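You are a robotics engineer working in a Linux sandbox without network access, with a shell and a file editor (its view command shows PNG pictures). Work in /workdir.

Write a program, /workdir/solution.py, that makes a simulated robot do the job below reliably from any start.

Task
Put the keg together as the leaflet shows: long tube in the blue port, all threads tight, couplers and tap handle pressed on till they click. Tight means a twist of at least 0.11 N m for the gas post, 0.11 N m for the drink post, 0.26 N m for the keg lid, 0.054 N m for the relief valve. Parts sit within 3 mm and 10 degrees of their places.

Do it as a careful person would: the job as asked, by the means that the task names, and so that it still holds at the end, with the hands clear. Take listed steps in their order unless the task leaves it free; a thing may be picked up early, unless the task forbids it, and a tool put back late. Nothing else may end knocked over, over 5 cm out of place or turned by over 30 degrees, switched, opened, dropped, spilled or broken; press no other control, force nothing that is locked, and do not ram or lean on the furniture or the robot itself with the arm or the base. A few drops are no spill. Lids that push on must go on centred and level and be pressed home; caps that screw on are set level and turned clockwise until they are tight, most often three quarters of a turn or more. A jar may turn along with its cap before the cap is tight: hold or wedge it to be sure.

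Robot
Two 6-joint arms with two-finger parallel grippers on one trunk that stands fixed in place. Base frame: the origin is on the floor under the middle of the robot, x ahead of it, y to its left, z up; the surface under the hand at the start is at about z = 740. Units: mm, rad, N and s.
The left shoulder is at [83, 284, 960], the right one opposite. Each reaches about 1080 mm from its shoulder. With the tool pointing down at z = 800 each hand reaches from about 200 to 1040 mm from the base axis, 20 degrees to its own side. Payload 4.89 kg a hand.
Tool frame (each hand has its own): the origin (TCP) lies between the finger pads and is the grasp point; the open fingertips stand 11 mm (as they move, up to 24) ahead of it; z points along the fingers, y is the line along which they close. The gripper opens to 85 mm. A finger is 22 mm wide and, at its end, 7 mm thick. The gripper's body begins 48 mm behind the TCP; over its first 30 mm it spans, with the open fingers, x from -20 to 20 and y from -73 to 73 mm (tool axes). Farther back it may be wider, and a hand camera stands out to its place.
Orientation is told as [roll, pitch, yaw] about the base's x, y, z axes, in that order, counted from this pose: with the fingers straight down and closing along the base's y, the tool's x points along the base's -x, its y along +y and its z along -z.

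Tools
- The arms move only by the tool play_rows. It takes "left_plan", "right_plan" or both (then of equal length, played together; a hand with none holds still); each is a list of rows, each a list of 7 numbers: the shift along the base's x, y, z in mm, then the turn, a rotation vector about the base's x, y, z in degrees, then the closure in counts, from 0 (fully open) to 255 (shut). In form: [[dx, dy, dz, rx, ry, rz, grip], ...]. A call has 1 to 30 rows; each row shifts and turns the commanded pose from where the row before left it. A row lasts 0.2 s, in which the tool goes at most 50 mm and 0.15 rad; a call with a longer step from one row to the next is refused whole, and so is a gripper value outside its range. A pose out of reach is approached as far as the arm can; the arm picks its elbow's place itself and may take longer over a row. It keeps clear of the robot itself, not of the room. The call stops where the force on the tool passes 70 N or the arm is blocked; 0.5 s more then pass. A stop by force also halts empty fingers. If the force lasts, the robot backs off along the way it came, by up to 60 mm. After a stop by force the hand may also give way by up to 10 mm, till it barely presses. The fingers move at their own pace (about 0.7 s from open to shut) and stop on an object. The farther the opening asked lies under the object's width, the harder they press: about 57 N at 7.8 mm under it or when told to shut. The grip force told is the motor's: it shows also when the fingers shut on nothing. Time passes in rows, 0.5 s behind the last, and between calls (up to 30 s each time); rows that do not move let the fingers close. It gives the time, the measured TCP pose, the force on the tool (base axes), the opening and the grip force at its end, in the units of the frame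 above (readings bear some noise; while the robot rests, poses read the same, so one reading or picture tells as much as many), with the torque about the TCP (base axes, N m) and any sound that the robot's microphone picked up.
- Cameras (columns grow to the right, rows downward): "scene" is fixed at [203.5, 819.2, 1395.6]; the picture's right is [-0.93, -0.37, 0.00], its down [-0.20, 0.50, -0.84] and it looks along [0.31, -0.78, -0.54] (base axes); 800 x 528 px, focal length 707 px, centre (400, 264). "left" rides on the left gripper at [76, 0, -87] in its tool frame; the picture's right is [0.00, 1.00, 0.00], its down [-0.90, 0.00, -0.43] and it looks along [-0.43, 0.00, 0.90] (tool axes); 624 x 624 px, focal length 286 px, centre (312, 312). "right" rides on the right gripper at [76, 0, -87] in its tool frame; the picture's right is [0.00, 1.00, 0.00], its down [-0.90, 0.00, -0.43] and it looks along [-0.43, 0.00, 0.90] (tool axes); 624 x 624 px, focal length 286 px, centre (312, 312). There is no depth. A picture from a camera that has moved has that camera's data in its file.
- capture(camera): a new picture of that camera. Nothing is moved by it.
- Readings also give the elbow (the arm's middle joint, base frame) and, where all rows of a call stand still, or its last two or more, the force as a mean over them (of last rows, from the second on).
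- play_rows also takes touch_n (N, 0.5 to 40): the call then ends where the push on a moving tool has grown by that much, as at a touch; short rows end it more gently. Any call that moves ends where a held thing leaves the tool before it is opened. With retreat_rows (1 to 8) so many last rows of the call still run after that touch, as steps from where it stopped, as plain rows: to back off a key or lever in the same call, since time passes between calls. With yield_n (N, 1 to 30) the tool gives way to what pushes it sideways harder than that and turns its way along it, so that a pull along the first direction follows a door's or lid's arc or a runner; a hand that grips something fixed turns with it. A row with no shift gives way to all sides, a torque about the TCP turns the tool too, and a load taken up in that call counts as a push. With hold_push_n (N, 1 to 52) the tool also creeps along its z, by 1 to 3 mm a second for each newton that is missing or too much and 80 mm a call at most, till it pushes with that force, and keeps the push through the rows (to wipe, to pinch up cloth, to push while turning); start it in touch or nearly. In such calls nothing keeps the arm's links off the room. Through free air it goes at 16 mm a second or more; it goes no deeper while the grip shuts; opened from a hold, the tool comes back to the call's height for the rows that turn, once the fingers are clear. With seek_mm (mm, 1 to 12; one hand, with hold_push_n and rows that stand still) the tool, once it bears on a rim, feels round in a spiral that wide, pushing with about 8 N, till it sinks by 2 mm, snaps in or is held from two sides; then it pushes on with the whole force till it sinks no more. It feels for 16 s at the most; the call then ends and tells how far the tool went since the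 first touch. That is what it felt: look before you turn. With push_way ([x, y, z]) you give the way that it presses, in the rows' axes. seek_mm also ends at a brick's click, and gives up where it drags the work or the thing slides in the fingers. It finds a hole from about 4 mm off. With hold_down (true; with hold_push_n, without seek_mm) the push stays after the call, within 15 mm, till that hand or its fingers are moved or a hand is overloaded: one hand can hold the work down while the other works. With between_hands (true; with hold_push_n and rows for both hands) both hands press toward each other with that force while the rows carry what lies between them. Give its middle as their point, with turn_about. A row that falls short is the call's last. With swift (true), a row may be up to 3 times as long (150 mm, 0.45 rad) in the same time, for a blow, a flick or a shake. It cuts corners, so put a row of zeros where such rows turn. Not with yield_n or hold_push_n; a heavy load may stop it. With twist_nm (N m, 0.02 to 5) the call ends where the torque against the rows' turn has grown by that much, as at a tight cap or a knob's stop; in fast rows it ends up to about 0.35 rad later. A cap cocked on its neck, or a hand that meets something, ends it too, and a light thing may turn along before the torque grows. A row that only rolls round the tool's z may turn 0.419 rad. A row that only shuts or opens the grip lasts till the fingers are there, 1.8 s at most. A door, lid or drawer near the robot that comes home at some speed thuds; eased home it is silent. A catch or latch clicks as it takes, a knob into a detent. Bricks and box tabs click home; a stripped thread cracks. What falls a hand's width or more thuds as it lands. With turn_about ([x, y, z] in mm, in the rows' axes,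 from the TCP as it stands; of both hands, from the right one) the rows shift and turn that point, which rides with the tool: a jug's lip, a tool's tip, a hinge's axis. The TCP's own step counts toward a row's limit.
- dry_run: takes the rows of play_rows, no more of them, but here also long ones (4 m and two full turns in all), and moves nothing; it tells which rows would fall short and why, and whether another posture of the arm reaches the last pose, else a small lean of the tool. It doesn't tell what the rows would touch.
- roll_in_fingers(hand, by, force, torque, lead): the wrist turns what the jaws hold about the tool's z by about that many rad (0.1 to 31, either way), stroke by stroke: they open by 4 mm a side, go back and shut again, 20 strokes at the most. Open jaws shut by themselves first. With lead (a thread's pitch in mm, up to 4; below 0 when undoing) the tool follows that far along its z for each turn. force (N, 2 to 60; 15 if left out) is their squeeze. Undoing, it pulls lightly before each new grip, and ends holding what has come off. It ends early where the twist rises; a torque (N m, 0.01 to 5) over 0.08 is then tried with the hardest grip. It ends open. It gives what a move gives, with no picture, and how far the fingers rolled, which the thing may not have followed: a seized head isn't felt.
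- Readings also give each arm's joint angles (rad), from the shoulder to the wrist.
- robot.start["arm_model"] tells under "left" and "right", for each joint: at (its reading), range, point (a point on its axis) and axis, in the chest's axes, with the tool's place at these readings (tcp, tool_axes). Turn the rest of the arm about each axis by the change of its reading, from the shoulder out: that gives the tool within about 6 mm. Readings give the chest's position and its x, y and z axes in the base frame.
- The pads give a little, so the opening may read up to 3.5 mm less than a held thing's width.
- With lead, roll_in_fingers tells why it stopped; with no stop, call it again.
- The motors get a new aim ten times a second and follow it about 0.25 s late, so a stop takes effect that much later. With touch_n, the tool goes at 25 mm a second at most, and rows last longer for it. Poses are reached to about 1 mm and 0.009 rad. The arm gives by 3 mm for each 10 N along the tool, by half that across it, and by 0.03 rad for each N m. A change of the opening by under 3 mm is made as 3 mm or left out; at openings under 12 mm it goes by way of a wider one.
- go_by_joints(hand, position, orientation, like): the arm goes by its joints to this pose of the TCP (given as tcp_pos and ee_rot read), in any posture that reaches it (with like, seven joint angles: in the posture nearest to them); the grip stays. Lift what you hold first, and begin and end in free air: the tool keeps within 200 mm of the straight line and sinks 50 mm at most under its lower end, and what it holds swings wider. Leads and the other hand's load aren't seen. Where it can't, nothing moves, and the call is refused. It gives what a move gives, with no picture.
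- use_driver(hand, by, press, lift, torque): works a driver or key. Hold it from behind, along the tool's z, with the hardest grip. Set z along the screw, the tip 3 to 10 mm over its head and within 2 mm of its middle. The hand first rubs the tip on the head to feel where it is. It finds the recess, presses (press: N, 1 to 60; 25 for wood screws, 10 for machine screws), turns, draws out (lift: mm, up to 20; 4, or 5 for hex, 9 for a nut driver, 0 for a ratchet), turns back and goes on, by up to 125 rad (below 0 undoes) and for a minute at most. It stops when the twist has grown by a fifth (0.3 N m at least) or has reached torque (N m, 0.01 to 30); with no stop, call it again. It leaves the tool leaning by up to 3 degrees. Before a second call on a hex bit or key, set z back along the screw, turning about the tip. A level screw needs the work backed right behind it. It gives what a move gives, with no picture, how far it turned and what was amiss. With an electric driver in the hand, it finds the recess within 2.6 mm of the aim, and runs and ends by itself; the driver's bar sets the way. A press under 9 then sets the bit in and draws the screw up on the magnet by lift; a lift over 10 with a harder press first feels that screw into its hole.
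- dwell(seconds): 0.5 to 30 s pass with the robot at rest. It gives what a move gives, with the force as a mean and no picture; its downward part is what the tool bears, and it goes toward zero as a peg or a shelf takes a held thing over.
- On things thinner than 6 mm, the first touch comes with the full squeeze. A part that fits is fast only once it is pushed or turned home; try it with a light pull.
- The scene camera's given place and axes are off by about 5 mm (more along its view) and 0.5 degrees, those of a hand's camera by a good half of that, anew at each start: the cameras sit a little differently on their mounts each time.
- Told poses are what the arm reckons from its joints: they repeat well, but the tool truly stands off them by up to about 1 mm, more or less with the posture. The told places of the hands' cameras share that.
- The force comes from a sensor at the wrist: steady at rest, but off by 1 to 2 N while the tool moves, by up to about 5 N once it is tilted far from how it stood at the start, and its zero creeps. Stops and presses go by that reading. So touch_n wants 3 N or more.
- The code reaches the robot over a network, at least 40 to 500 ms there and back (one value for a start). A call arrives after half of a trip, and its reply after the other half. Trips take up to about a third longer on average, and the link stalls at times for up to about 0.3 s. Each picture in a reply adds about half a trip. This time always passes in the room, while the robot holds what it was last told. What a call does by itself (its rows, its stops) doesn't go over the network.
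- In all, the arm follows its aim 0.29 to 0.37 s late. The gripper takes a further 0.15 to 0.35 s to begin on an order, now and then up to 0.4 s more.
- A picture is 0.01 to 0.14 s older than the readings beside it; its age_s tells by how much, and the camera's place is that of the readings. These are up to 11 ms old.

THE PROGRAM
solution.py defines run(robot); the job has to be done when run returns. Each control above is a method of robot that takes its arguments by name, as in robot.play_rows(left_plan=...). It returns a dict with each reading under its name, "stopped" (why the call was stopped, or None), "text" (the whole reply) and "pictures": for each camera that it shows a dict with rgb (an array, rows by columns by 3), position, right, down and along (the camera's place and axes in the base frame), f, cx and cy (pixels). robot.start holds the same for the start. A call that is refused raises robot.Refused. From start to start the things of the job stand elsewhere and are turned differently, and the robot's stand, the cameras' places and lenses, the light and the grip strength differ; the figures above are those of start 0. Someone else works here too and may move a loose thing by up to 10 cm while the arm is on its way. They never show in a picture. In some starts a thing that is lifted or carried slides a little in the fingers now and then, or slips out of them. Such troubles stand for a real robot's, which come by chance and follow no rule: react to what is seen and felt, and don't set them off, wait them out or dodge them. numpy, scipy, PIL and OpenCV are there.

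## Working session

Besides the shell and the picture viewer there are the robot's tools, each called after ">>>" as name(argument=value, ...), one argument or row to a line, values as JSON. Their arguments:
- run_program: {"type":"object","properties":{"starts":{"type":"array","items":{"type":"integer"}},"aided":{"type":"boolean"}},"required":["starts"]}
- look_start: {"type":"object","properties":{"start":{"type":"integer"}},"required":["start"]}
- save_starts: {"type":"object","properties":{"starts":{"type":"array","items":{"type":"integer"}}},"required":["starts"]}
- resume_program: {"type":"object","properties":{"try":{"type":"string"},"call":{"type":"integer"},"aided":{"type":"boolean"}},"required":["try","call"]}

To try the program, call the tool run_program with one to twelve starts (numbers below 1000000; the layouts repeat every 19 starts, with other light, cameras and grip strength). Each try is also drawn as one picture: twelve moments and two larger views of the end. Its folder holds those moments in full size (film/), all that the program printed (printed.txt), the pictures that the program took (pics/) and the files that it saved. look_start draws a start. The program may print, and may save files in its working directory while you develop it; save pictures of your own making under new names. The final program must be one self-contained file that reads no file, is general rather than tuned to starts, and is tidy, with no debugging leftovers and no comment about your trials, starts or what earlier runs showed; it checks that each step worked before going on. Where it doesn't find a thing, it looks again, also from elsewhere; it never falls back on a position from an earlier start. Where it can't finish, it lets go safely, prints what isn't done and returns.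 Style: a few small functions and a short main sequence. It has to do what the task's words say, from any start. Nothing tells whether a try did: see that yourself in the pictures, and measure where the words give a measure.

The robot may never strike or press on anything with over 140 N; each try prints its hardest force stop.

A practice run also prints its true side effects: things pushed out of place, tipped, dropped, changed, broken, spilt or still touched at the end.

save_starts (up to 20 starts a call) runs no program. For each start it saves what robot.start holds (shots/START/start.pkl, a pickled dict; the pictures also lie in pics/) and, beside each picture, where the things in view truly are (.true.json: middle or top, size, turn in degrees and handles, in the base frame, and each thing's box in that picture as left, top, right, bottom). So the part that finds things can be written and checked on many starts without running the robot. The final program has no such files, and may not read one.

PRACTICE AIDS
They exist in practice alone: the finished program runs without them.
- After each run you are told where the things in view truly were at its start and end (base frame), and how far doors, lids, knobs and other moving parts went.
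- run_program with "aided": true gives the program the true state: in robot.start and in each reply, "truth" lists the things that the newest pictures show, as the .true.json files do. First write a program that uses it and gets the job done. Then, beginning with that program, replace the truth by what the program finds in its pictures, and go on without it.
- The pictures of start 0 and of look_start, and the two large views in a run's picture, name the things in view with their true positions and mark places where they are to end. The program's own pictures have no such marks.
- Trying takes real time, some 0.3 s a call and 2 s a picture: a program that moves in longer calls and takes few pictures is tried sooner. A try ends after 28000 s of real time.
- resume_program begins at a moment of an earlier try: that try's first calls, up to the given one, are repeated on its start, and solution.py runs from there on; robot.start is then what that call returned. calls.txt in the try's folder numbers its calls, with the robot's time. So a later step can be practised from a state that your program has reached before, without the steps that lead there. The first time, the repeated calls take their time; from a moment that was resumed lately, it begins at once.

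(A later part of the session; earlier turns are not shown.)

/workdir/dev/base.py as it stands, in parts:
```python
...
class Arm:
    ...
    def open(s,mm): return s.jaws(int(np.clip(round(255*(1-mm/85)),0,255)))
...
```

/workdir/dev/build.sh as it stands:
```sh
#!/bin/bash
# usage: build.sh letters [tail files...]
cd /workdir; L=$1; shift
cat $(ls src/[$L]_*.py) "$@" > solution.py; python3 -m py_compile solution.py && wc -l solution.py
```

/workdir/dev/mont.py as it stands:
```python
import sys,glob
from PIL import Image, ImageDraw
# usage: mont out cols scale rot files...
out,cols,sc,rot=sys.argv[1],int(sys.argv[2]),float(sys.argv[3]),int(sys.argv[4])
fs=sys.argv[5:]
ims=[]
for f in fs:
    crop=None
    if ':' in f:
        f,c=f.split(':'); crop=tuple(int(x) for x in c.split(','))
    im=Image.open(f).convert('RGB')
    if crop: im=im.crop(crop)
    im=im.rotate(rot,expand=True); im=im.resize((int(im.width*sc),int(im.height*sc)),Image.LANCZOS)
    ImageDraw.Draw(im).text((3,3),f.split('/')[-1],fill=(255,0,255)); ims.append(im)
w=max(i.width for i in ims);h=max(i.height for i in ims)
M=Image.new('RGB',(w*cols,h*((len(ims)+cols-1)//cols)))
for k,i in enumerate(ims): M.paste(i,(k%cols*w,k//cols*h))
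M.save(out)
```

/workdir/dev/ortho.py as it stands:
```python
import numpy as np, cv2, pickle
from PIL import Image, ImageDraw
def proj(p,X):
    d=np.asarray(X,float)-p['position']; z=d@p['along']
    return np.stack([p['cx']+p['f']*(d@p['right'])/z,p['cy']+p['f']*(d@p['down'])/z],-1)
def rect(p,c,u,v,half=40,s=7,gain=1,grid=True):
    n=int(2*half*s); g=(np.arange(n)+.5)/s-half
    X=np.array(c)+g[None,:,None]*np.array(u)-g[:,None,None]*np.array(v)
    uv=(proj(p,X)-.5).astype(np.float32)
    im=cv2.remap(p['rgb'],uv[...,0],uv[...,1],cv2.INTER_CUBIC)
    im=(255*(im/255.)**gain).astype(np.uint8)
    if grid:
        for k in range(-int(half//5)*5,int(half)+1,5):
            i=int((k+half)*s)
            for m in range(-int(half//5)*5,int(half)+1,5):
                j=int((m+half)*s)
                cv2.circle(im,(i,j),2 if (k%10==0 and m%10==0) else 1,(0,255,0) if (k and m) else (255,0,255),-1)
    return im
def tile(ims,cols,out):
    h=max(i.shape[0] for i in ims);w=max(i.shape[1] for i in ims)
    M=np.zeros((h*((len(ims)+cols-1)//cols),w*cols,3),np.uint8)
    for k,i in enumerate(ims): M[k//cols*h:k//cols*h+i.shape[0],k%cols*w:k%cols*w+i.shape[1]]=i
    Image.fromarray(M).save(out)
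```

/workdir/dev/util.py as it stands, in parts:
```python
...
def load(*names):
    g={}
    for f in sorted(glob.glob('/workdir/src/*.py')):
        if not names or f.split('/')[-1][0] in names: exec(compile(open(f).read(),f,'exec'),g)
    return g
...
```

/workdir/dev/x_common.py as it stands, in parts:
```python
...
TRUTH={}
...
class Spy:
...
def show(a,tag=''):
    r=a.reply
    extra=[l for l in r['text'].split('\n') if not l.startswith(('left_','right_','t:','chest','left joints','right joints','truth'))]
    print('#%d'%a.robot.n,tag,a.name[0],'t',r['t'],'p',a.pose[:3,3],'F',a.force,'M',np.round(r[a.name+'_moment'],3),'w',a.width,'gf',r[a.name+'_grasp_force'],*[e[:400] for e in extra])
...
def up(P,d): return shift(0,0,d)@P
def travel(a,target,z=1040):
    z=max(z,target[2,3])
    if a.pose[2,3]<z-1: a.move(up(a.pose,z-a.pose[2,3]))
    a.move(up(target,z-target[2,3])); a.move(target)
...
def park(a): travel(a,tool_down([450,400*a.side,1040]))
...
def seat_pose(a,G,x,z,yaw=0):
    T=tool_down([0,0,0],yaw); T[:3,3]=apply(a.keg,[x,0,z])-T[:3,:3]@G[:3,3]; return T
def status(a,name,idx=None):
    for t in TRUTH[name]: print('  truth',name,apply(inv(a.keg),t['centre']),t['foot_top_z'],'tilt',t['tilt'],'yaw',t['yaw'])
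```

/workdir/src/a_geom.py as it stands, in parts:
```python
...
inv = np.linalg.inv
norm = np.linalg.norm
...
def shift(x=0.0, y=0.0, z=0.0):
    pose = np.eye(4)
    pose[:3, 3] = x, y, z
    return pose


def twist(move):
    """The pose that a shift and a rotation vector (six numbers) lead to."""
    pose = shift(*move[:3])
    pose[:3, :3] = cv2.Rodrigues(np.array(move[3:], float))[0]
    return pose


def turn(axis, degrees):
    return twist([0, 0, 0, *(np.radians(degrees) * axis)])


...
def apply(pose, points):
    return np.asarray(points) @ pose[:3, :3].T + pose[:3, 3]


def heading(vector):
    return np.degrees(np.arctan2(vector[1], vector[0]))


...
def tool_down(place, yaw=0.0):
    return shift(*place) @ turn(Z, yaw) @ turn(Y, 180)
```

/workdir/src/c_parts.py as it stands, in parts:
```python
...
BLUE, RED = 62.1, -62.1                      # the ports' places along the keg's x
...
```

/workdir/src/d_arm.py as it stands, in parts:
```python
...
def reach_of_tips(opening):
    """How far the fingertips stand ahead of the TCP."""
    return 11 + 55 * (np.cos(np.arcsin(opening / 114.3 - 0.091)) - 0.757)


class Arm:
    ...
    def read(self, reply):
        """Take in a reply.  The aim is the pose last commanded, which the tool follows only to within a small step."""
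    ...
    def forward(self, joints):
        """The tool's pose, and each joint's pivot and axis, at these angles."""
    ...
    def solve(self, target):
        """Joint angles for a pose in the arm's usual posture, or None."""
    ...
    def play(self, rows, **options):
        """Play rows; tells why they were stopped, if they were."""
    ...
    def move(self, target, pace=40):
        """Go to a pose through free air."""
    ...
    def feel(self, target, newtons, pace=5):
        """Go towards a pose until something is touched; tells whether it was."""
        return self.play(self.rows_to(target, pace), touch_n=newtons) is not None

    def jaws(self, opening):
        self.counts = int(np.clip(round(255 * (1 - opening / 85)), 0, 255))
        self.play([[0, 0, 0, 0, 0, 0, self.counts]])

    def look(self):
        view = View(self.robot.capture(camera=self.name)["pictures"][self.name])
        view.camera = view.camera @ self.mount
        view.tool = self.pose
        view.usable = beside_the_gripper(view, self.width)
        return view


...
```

View /workdir/view/a.png

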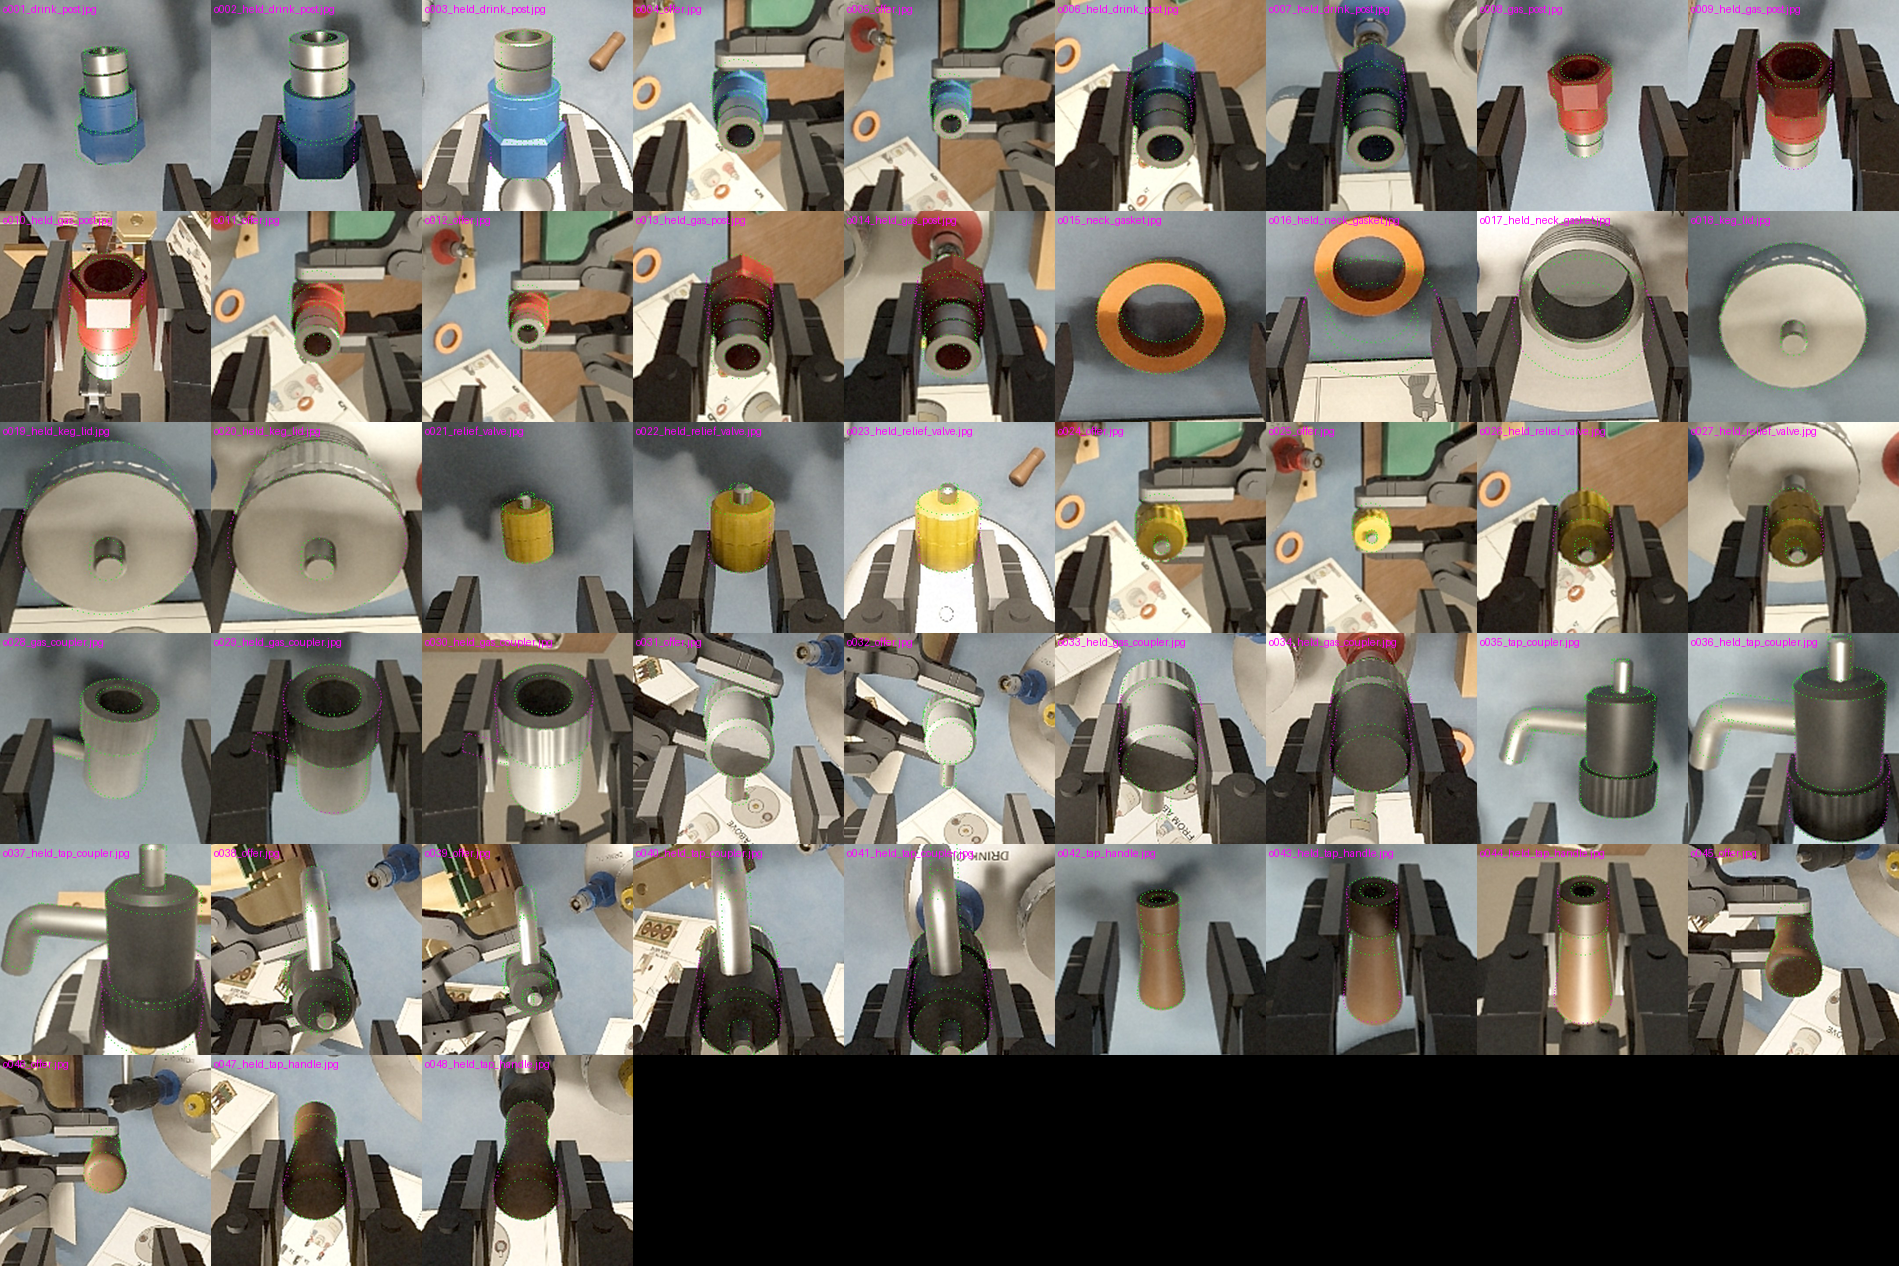

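View /workdir/runs/011_start0/film.png

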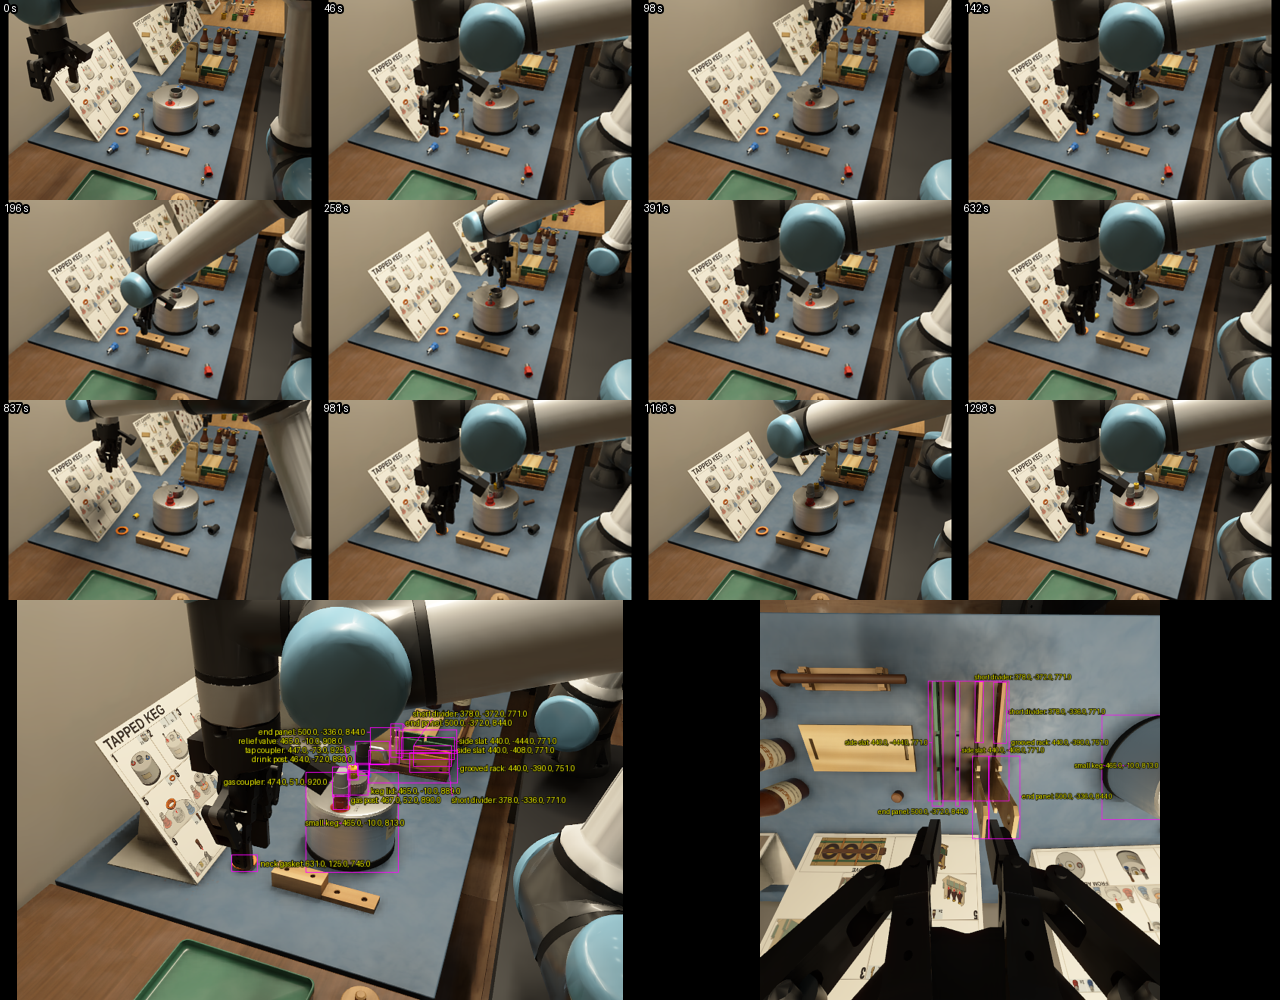

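```bash
cd /workdir && cat > dev/t11.py <<'EOF'
from util import *
g=load('a','b','c','d'); globals().update(g)
class Rb: start=pickle.load(open('shots/0/start.pkl','rb'))
a=Arm(Rb,'right')
q=a.solve(tool_down([598,-260,765.6],96)); P,piv,ax=a.forward(q); print(np.degrees(q)); print(np.c_[piv,ax])
import json
for f in glob.glob('shots/0/pics/*.true.json'):
    j=json.load(open(f)); 
    for t in (j['things'] if isinstance(j,dict) else j):
        if t['centre'][1]<-250: print(t['name'],t['centre'],t['size'],t['yaw'])
EOF
python3 dev/t11.py; sed -n 455,466p runs/011_start0/calls.txt; ls runs/011_start0/pics | grep scene; python3 dev/mont.py view/a.png 2 1.1 0 runs/011_start0/pics/*scene.png runs/011_start0/film/*11*
```

```text
[  2.76  30.58 113.73 144.3   90.   -93.24]
[[  60.   -420.    960.2     0.      0.      1.  ]
 [  53.36 -282.13  960.2    -0.05    1.      0.  ]
 [ 275.61 -402.59 1326.11   -0.05    1.     -0.  ]
 [ 504.09 -391.61 1007.79    0.05   -1.     -0.  ]
 [ 498.01 -264.76 1007.79   -1.     -0.05    0.  ]
 [ 597.91 -259.94  907.76    0.      0.     -1.  ]]
end panel [500.0, -336.0, 844.0] [6.0, 90.0, 197.0] -90.0
end panel [500.0, -372.0, 844.0] [6.0, 90.0, 197.0] -90.0
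short divider [378.0, -336.0, 771.0] [6.0, 90.0, 50.0] -90.0
end panel [500.0, -336.0, 844.0] [6.0, 90.0, 197.0] -90.0
end panel [500.0, -372.0, 844.0] [6.0, 90.0, 197.0] -90.0
short divider [378.0, -336.0, 771.0] [6.0, 90.0, 50.0] -90.0
end panel [500.0, -336.0, 844.0] [6.0, 90.0, 197.0] -90.0
end panel [500.0, -372.0, 844.0] [6.0, 90.0, 197.0] -90.0
short divider [378.0, -336.0, 771.0] [6.0, 90.0, 50.0] -90.0
455 1034.9 s play_rows
456 1035.1 s capture
457 1036.4 s play_rows
458 1036.7 s capture
459 1037.9 s play_rows
460 1040.1 s play_rows
461 1042.4 s play_rows
462 1043.8 s play_rows
463 1044.9 s play_rows
464 1046.0 s play_rows
465 1046.2 s capture
466 1047.8 s play_rows
187_scene.json
187_scene.png
277_scene.json
277_scene.png
344_scene.json
344_scene.png
469_scene.json
469_scene.png
535_scene.json
535_scene.png
597_scene.json
597_scene.png
663_scene.json
663_scene.png
```

View /workdir/view/a.png

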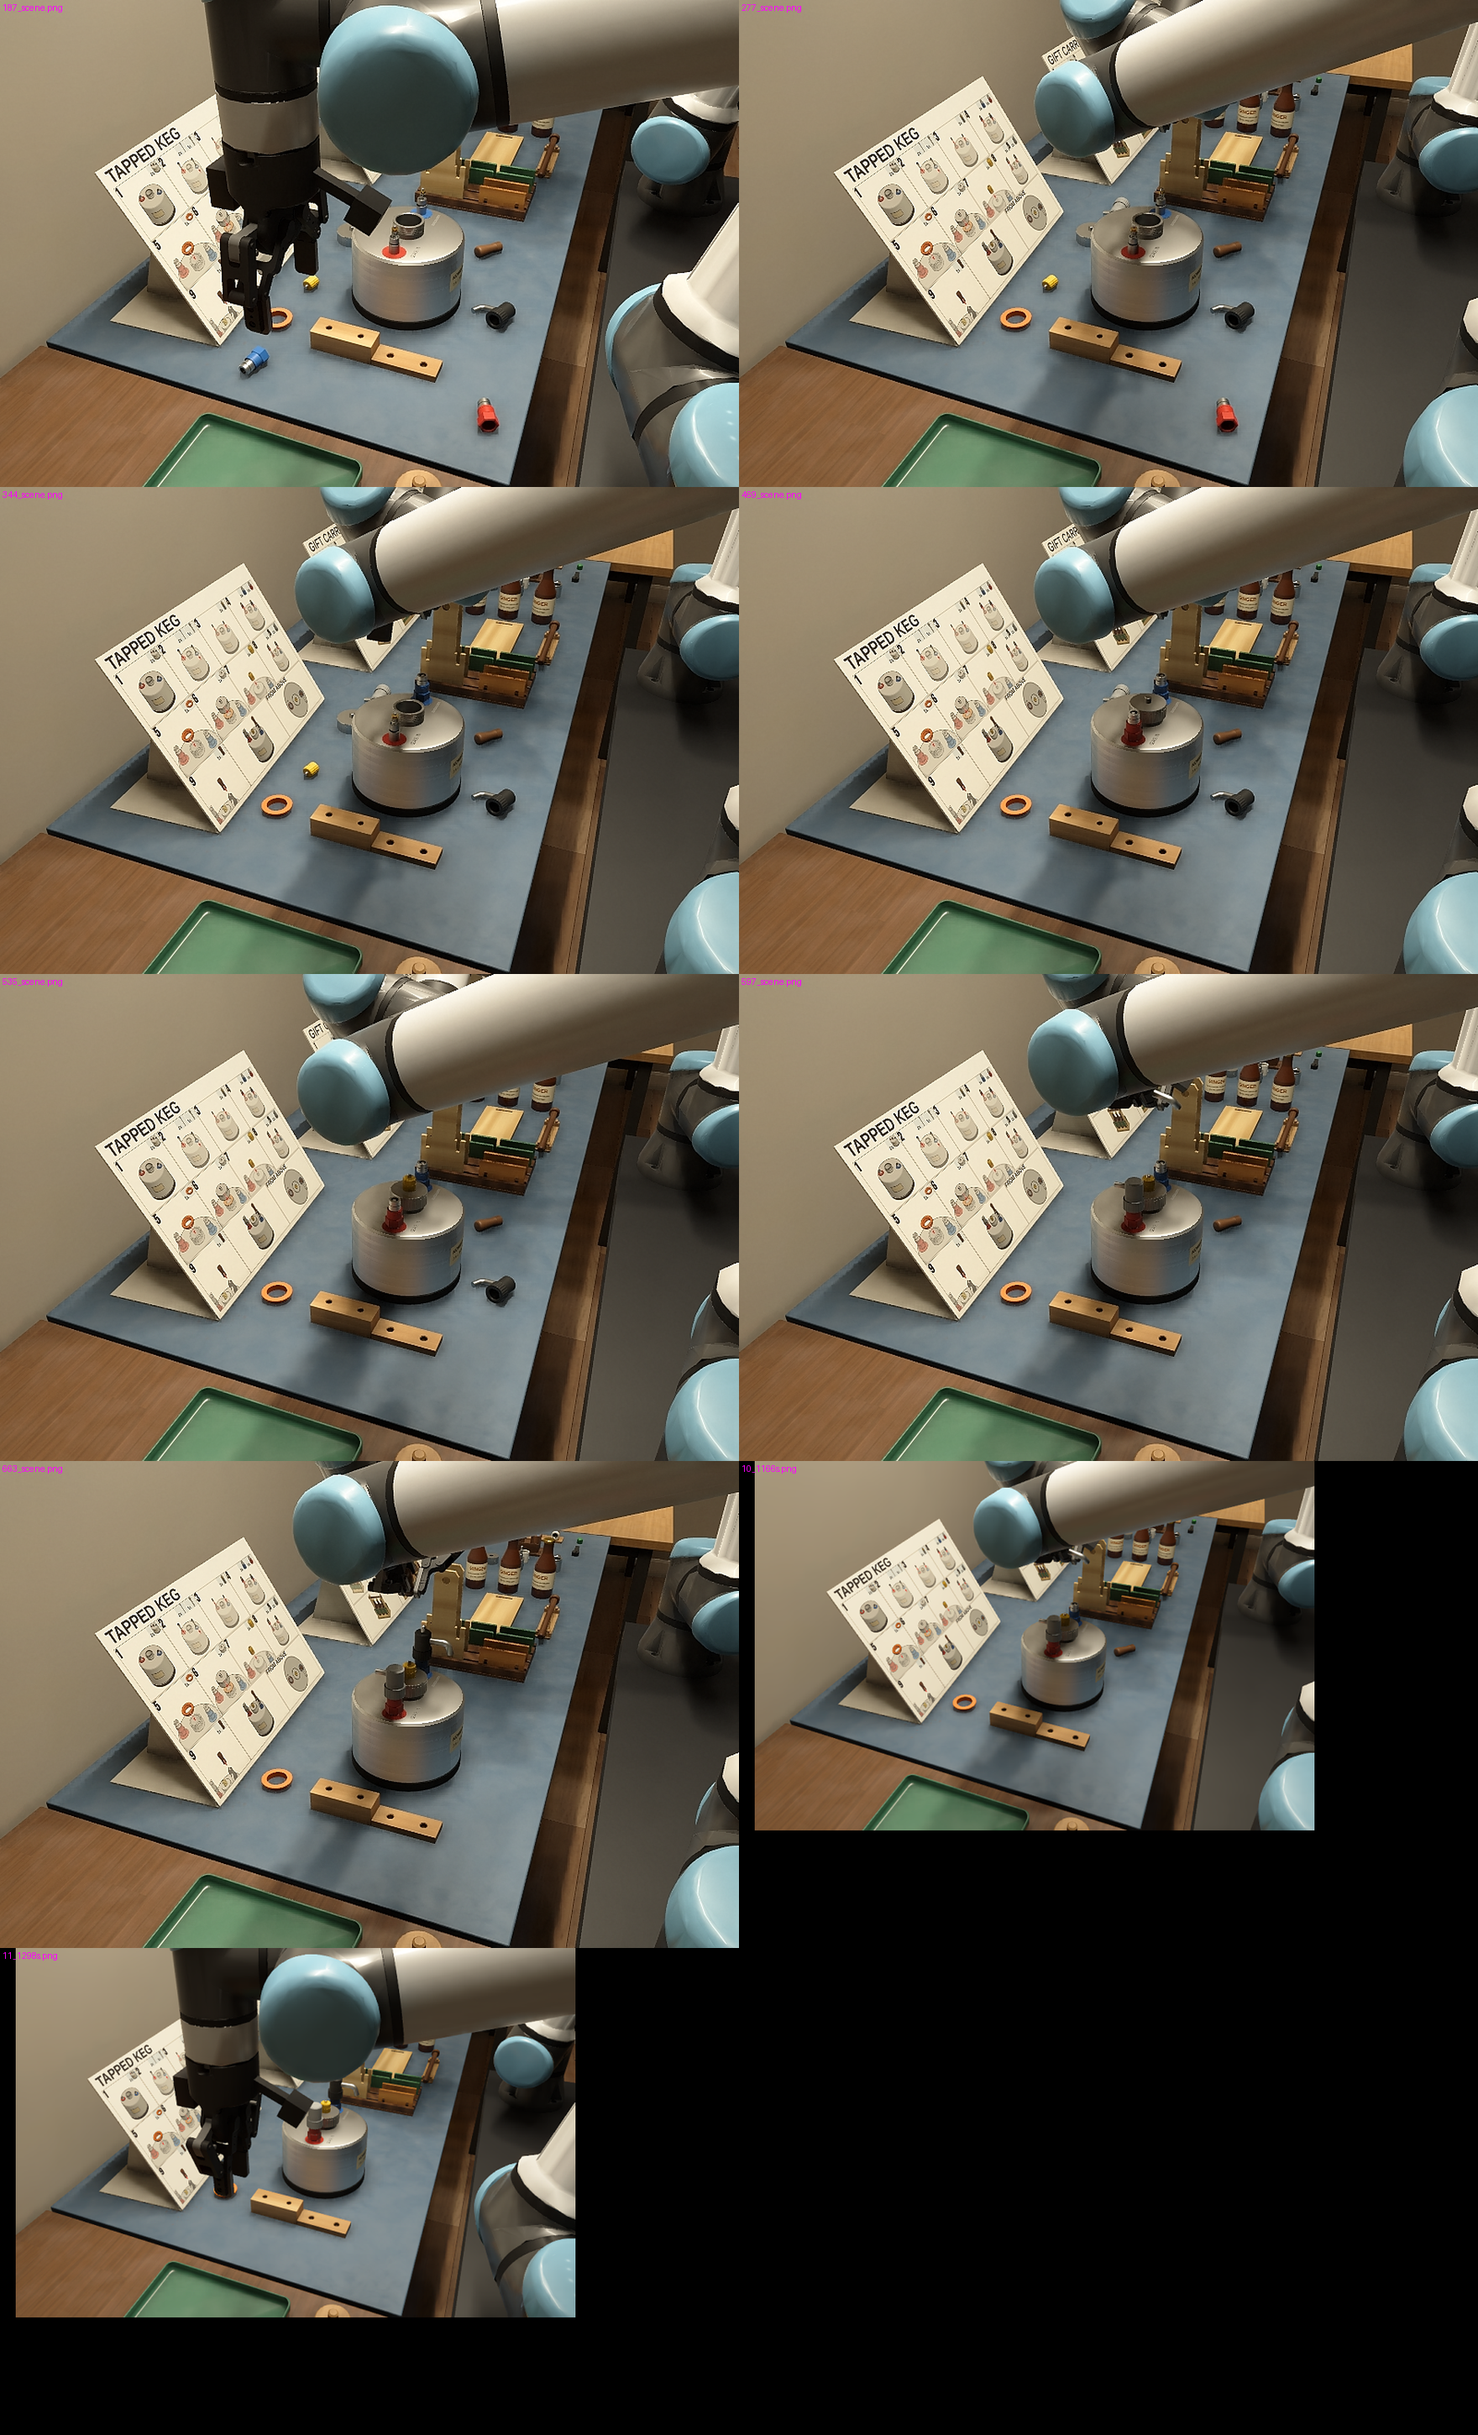

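```bash
cd /workdir && cat > dev/x3.py <<'EOF'
def run(robot):
    robot=Spy(robot); L,R=Arm(robot,'left'),Arm(robot,'right'); R.counts=int(255*(1-R.width/85)); show(R); print(np.degrees(R.joints), robot.start['right_elbow'])
    def aim(eye,at):
        f=np.subtract(at,eye)/norm(np.subtract(at,eye)); r=np.cross(f,Z); r/=norm(r); C=shift(*eye); C[:3,:3]=np.c_[r,np.cross(f,r),f]
        v=L.look(); return C@inv(inv(L.pose)@v.camera)
    L.jaws(85)
    T=tool_down([450,100,1060],90); L.move(T)
    T=shift(430,-60,1000)@turn(Z,-90)@turn(Y,-55)@turn(Y,180); L.move(up(T,40)); L.move(T); L.look(); robot.capture(camera='scene')
    R.read(robot.dwell(seconds=1)); show(R)
    for i in range(4):
        R.play([[0,0,2,0,0,0,R.counts]]); show(R)
EOF
dev/build.sh a-e dev/x_common.py dev/x3.py
```

```text
626 solution.py
```

>>> resume_program(
  try="011_start0",
  call=460,
  aided=true,
)

```text
start 0: the program ran to its end; ended at 1066 s after 14 calls; force stops 0; side effects: none; picture: runs/012_start0/film.png
truly, at the start (base frame, mm): small keg middle [465.0, -10.0, 813.0], turned -91.0 degrees; short gas tube middle [553.0, -145.0, 769.0], turned -102.0 degrees; sprung poppet middle [289.0, 254.0, 753.0], turned 114.0 degrees; long dip tube middle [533.0, 144.0, 813.0], turned -90.0 degrees; sprung poppet middle [496.0, 195.0, 753.0], turned -81.0 degrees; neck gasket middle [631.0, 125.0, 745.0], turned 166.0 degrees; gas post middle [284.0, 204.0, 751.0], turned -68.0 degrees; gas coupler middle [605.0, -243.0, 753.0], turned 17.0 degrees; drink post middle [614.0, 227.0, 751.0], turned 78.0 degrees; tap coupler middle [321.0, -13.0, 750.0], turned -40.0 degrees; keg lid middle [615.0, -141.0, 755.0], turned 115.0 degrees; relief valve middle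 [621.0, 27.0, 750.0], turned 78.0 degrees; tap handle middle [368.0, -185.0, 750.0], turned 147.0 degrees; end panel middle [500.0, -336.0, 844.0], turned -90.0 degrees; end panel middle [500.0, -372.0, 844.0], turned -90.0 degrees; short divider middle [378.0, -336.0, 771.0], turned -90.0 degrees
truly, at the end (base frame, mm): small keg middle [465.0, -10.0, 813.0], turned -91.0 degrees; sprung poppet middle [464.0, -72.0, 897.0], turned 115.0 degrees; neck gasket middle [631.0, 125.0, 745.0], turned 165.0 degrees; gas post middle [466.0, 52.0, 890.0], turned 103.0 degrees; gas coupler middle [605.0, -243.0, 753.0], turned 17.0 degrees; drink post middle [464.0, -72.0, 890.0], turned 95.0 degrees; tap coupler middle [321.0, -13.0, 750.0], turned -40.0 degrees; keg lid middle [465.0, -10.0, 889.0], turned 115.0 degrees; relief valve middle [465.0, -10.0, 908.0], turned 72.0 degrees; tap handle middle [368.0, -185.0, 750.0], turned 147.0 degrees; end panel middle [500.0, -336.0, 844.0], turned -90.0 degrees; end panel middle [500.0, -372.0, 844.0], turned -90.0 degrees; grooved rack middle [440.0, -390.0, 751.0], turned -90.0 degrees; side slat middle [440.0, -408.0, 771.0], turned 0.0 degrees; short divider middle [378.0, -336.0, 771.0], turned -90.0 degrees; side slat middle [440.0, -444.0, 771.0], turned 0.0 degrees
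#0  r t 1040.1 p [ 599.3 -259.7  766. ] F [-0.3 -0.1  0.6] M [-0.01 -0.02 -0.02] w 45.2 gf 0.1 the right forearm leant on something, up to 13 N
[  2.69  30.6  113.67 144.5   90.01 -93.22] [276.1, -403.0, 1326.0]
#10  r t 1061.2 p [ 598.9 -259.9  766. ] F [-0.5  0.   0.7] M [-0.03 -0.05 -0.01] w 45.2 gf 0.1 the right forearm leant on something, up to 13 N
#11  r t 1062.2 p [ 597.7 -260.2  766.7] F [0.  0.5 0.4] M [-0.1   0.01 -0.03] w 45.2 gf 0.0 the right forearm leant on something, up to 13 N
#12  r t 1063.3 p [ 597.7 -260.3  768.7] F [ 0.   0.3 -0.7] M [-0.07  0.02 -0.02] w 45.2 gf 0.0
#13  r t 1064.4 p [ 597.9 -260.1  770.8] F [ 0.1  0.2 -0.3] M [-0.05  0.01 -0.03] w 45.2 gf 0.1
#14  r t 1065.4 p [ 598.  -260.3  772.9] F [0.4 0.1 0. ] M [-0.06  0.06 -0.04] w 45.2 gf 0.0
```

```bash
cd /workdir && ls runs/012_start0/pics | tail -4; python3 dev/mont.py view/a.png 2 1.4 0 $(ls runs/012_start0/pics/*_left.png | tail -1) $(ls runs/012_start0/pics/*_scene.png | tail -1)
```

```text
520_left.json
520_left.png
521_scene.json
521_scene.png
```

View /workdir/view/a.png

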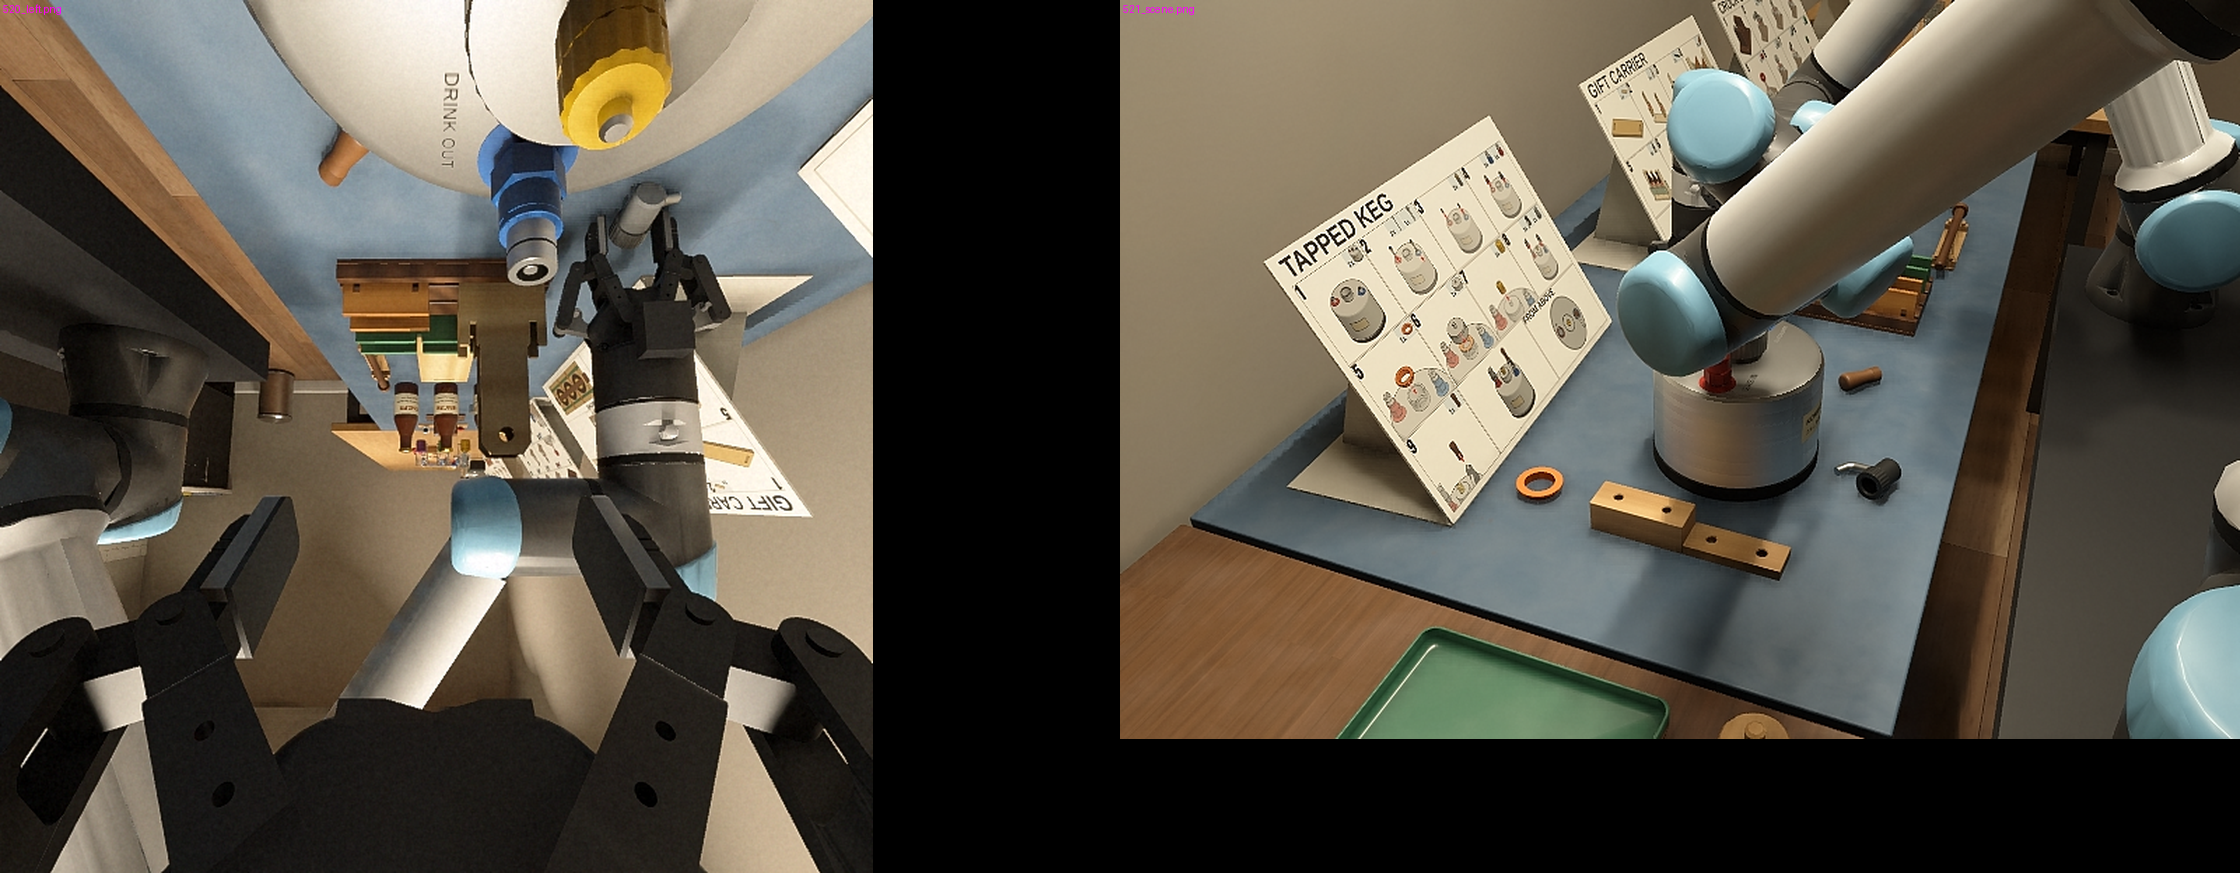

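```bash
cd /workdir && cat > dev/x4.py <<'EOF'
def run(robot):
    robot=Spy(robot); L,R=Arm(robot,'left'),Arm(robot,'right'); a=L
    L.keg=R.keg=shift(465.3,-9.8,740)@turn(Z,-91.1); L.mount=twist([.5,1.4,-2.25,0,0,0])
    a.jaws(40); park(a)
    for w in (8,25,45,65):
        a.jaws(w); travel(a,tool_down([330,120,775]),1000 if w==8 else 775); a.feel(tool_down([330,120,755]),3,pace=1); show(a,'table'); print('  tips',a.pose[2,3]-740,reach_of_tips(a.width)); a.move(tool_down([330,120,775]))
    for under in (11,6):
        a.jaws(24); travel(a,tool_down([630.7,125.1+17.6,800]),1000 if under==11 else 800); a.look()
        a.move(tool_down([630.7,125.1+17.6,740+5.5+24.3]),pace=10); a.look(); a.jaws(under); show(a,'pinch'); a.look()
        a.move(up(a.pose,30),pace=10); show(a,'lift'); a.look(); status(a,'neck gasket')
        if TRUTH['neck gasket'][0]['centre'][2]>760: break
    G=inv(tool_down([0,17.6,5.5+24.3]))
    travel(a,seat_pose(a,G,0,152),1000); a.look(); status(a,'neck gasket')
    a.feel(seat_pose(a,G,0,137),4,pace=1); show(a,'down'); print('  foot',apply(inv(a.keg),(a.pose@G)[:3,3])); a.look(); status(a,'neck gasket')
    a.jaws(24); a.move(up(a.pose,50)); a.look(); status(a,'neck gasket')
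    # torque probe on the gas post
    a.jaws(32); p=apply(a.keg,[RED,0,129+15+24.]); travel(a,tool_down(p),980); a.jaws(0); show(a,'grip')
    a.read(robot.dwell(seconds=1)); show(a,'zero')
    for i in range(16):
        a.play([[0,0,0,0,0,-2.5,a.counts]]*2+[[0,0,0,0,0,0,a.counts]]*3); show(a,'turn %.1f'%heading(-a.pose[:3,0]))
    a.jaws(32); a.move(up(a.pose,50)); a.look(); status(a,'gas post'); status(a,'small keg')
EOF
dev/build.sh a-e dev/x_common.py dev/x4.py; grep -n "roll" runs/011_start0/calls.txt
```

```text
636 solution.py
254:254 460.2 s roll_in_fingers
256:256 484.5 s roll_in_fingers
317:317 632.1 s roll_in_fingers
319:319 658.6 s roll_in_fingers
369:369 795.2 s roll_in_fingers
371:371 820.3 s roll_in_fingers
436:436 981.1 s roll_in_fingers
438:438 1006.9 s roll_in_fingers
```

>>> resume_program(
  try="011_start0",
  call=325,
  aided=true,
)

```text
start 0: the program ran to its end; ended at 780 s after 71 calls; force stops 0; side effects: none; picture: runs/013_start0/film.png
truly, at the start (base frame, mm): small keg middle [465.0, -10.0, 813.0], turned -91.0 degrees; short gas tube middle [553.0, -145.0, 769.0], turned -102.0 degrees; sprung poppet middle [289.0, 254.0, 753.0], turned 114.0 degrees; long dip tube middle [533.0, 144.0, 813.0], turned -90.0 degrees; sprung poppet middle [496.0, 195.0, 753.0], turned -81.0 degrees; neck gasket middle [631.0, 125.0, 745.0], turned 166.0 degrees; gas post middle [284.0, 204.0, 751.0], turned -68.0 degrees; gas coupler middle [605.0, -243.0, 753.0], turned 17.0 degrees; drink post middle [614.0, 227.0, 751.0], turned 78.0 degrees; tap coupler middle [321.0, -13.0, 750.0], turned -40.0 degrees; keg lid middle [615.0, -141.0, 755.0], turned 115.0 degrees; relief valve middle [621.0, 27.0, 750.0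], turned 78.0 degrees; tap handle middle [368.0, -185.0, 750.0], turned 147.0 degrees; end panel middle [500.0, -336.0, 844.0], turned -90.0 degrees; end panel middle [500.0, -372.0, 844.0], turned -90.0 degrees; short divider middle [378.0, -336.0, 771.0], turned -90.0 degrees
truly, at the end (base frame, mm): small keg middle [466.0, -10.0, 813.0], turned -92.0 degrees; sprung poppet middle [463.0, -72.0, 897.0], turned 113.0 degrees; long dip tube middle [464.0, -72.0, 822.0], turned -91.0 degrees; sprung poppet middle [468.0, 53.0, 897.0], turned -81.0 degrees; neck gasket middle [466.0, -10.0, 885.0], turned 162.0 degrees; gas post middle [468.0, 52.0, 890.0], turned 93.0 degrees; gas coupler middle [605.0, -243.0, 753.0], turned 17.0 degrees; drink post middle [464.0, -72.0, 890.0], turned 94.0 degrees; tap coupler middle [321.0, -13.0, 750.0], turned -40.0 degrees; keg lid middle [615.0, -141.0, 755.0], turned 115.0 degrees; relief valve middle [621.0, 27.0, 750.0], turned 78.0 degrees; tap handle middle [368.0, -185.0, 750.0], turned 147.0 degrees; end panel middle [500.0, -372.0, 844.0], turned -90.0 degrees; end panel middle [500.0, -336.0, 844.0], turned -90.0 degrees; tube rack middle [460.0, 145.0, 757.0], turned -90.0 degrees; side slat middle [440.0, -408.0, 771.0], turned 0.0 degrees
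-137.96  163.08   35.  ] [770.0, 780.0] tilt 0 yaw 167.0
  truth neck gasket [  0.19   0.7  158.  ] [893.0, 903.0] tilt 0 yaw 167.0
#40 down l t 732.2 p [465.3   8.4 912.7] F [ 1.3 -1.   0.4] M [ 0.13  0.19 -0.01] w 11.2 gf 3.0 stopped in row 13 (left hand): the force on the tool changed by as much as was asked; the commanded pose now lies on the row's line, as far along as the tool got
  foot [ -0.45  -0.04 142.99]
  truth neck gasket [  0.19   0.7  151.  ] [881.0, 901.0] tilt 9 yaw 167.0
  truth neck gasket [  0.21  -0.3  145.  ] [880.0, 890.0] tilt 0 yaw 163.0
#49 grip l t 741.8 p [466.4  51.9 908.1] F [ 0.5 -1.9  0.3] M [ 0.17  0.09 -0.01] w 21.2 gf 57.0
#50 zero l t 743.5 p [466.4  51.9 908.1] F [ 1.1 -1.9  0.2] M [0.15 0.18 0.  ] w 21.2 gf 56.5
#51 turn -4.8 l t 745.3 p [466.4  51.8 908.1] F [ 0.8 -0.9  0.4] M [0.08 0.11 0.14] w 21.2 gf 56.9
#52 turn -9.8 l t 747.2 p [466.4  51.7 908.1] F [ 0.8 -1.   0.4] M [0.1  0.13 0.23] w 21.2 gf 56.6
#53 turn -14.3 l t 749.1 p [466.5  51.6 908.1] F [ 0.2 -1.5  0.5] M [0.12 0.02 0.43] w 21.6 gf 56.6
#54 turn -19.4 l t 750.9 p [466.5  51.6 908. ] F [ 1.2 -1.3 -0.4] M [0.09 0.18 0.42] w 21.6 gf 56.9
#55 turn -24.4 l t 752.8 p [466.5  51.5 908. ] F [ 0.4 -1.4  0.5] M [0.11 0.06 0.34] w 21.9 gf 56.7
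#56 turn -29.7 l t 754.7 p [466.2  51.5 908. ] F [ 0.3 -2.1  0.2] M [0.22 0.06 0.24] w 21.9 gf 56.8
#57 turn -34.7 l t 756.5 p [466.1  51.5 908. ] F [ 0.6 -1.  -0.2] M [0.09 0.11 0.13] w 21.6 gf 56.8
#58 turn -39.8 l t 758.4 p [466.5  51.2 907.9] F [-1.8 -2.5  0.6] M [0.09 0.09 0.22] w 21.2 gf 56.6
#59 turn -44.3 l t 760.3 p [466.2  51.4 907.8] F [-2.5 -1.6  1.3] M [0.03 0.13 0.41] w 21.6 gf 56.9
#60 turn -49.3 l t 763.1 p [466.7  51.6 907.8] F [-1.1 -2.5  0.4] M [0.21 0.17 0.4 ] w 21.6 gf 56.1
#61 turn -54.5 l t 764.9 p [467.2  51.9 907.9] F [-0.2 -1.9  0.6] M [0.19 0.04 0.37] w 21.9 gf 57.2
#62 turn -59.7 l t 766.8 p [467.1  51.9 908. ] F [ 0.8 -2.2  0.2] M [0.24 0.18 0.25] w 21.9 gf 57.1
#63 turn -64.8 l t 768.7 p [467.1  51.9 908.1] F [ 0.1 -1.   0.1] M [0.12 0.09 0.14] w 21.6 gf 56.2
#64 turn -69.7 l t 770.5 p [467.   51.9 908.1] F [ 1.1 -1.1  0. ] M [0.11 0.21 0.13] w 21.6 gf 56.4
#65 turn -74.2 l t 772.4 p [467.   51.9 908.2] F [ 0.7 -1.8 -0.5] M [0.23 0.14 0.43] w 21.2 gf 56.5
#66 turn -79.4 l t 774.2 p [466.9  51.8 908.3] F [-0.4 -0.7  0. ] M [0.05 0.02 0.44] w 21.6 gf 56.6
  truth gas post [-61.84   1.51 150.  ] [869.0, 911.0] tilt 0 yaw 93.0
  truth small keg [ 0.19  0.7  73.  ] [740.0, 887.0] tilt 0 yaw -92.0
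```

```bash
cd /workdir && cut -c1-170 runs/013_start0/printed.txt | head -14; python3 dev/mont.py view/a.png 4 1.6 0 $(for f in $(ls runs/013_start0/pics/*_left.png | tail -8); do echo $f:170,190,450,470; done)
```

```text
#7 table l t 679.8 p [330.1 119.8 763.8] F [ 0.4 -1.3  0.2] M [0.17 0.03 0.01] w 8.8 gf 0.1 stopped in row 14 (left hand): the force on the tool changed by as much as was
  tips 23.799999999999955 24.359602322266355
#10 table l t 685.9 p [330.3 119.8 763.3] F [ 0.4 -0.9  0.9] M [ 0.12  0.02 -0.01] w 24.8 gf 0.2 stopped in row 14 (left hand): the force on the tool changed by as much a
  tips 23.299999999999955 23.92685272310697
#13 table l t 692.5 p [330.2 120.3 761.4] F [ 0.4 -1.3  0.9] M [0.18 0.06 0.01] w 44.9 gf 0.1 stopped in row 16 (left hand): the force on the tool changed by as much as w
  tips 21.399999999999977 21.799968411651463
#16 table l t 700.2 p [329.9 119.9 757.1] F [ 1.1 -1.5  0.9] M [0.19 0.16 0.01] w 64.8 gf 0.3 stopped in row 20 (left hand): the force on the tool changed by as much as w
  tips 17.100000000000023 17.736599778417297
#30 pinch l t 719.1 p [630.2 142.9 769.3] F [ 0.7 -1.3  0.3] M [0.17 0.11 0.01] w 10.9 gf 1.8
#32 lift l t 720.8 p [630.3 143.  799.2] F [ 0.5 -0.9 -0.5] M [ 0.12  0.07 -0.01] w 10.9 gf 1.9
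  truth neck gasket [-137.96  163.08   35.  ] [770.0, 780.0] tilt 0 yaw 167.0
  truth neck gasket [  0.19   0.7  158.  ] [893.0, 903.0] tilt 0 yaw 167.0
#40 down l t 732.2 p [465.3   8.4 912.7] F [ 1.3 -1.   0.4] M [ 0.13  0.19 -0.01] w 11.2 gf 3.0 stopped in row 13 (left hand): the force on the tool changed by as much as
  foot [ -0.45  -0.04 142.99]
```

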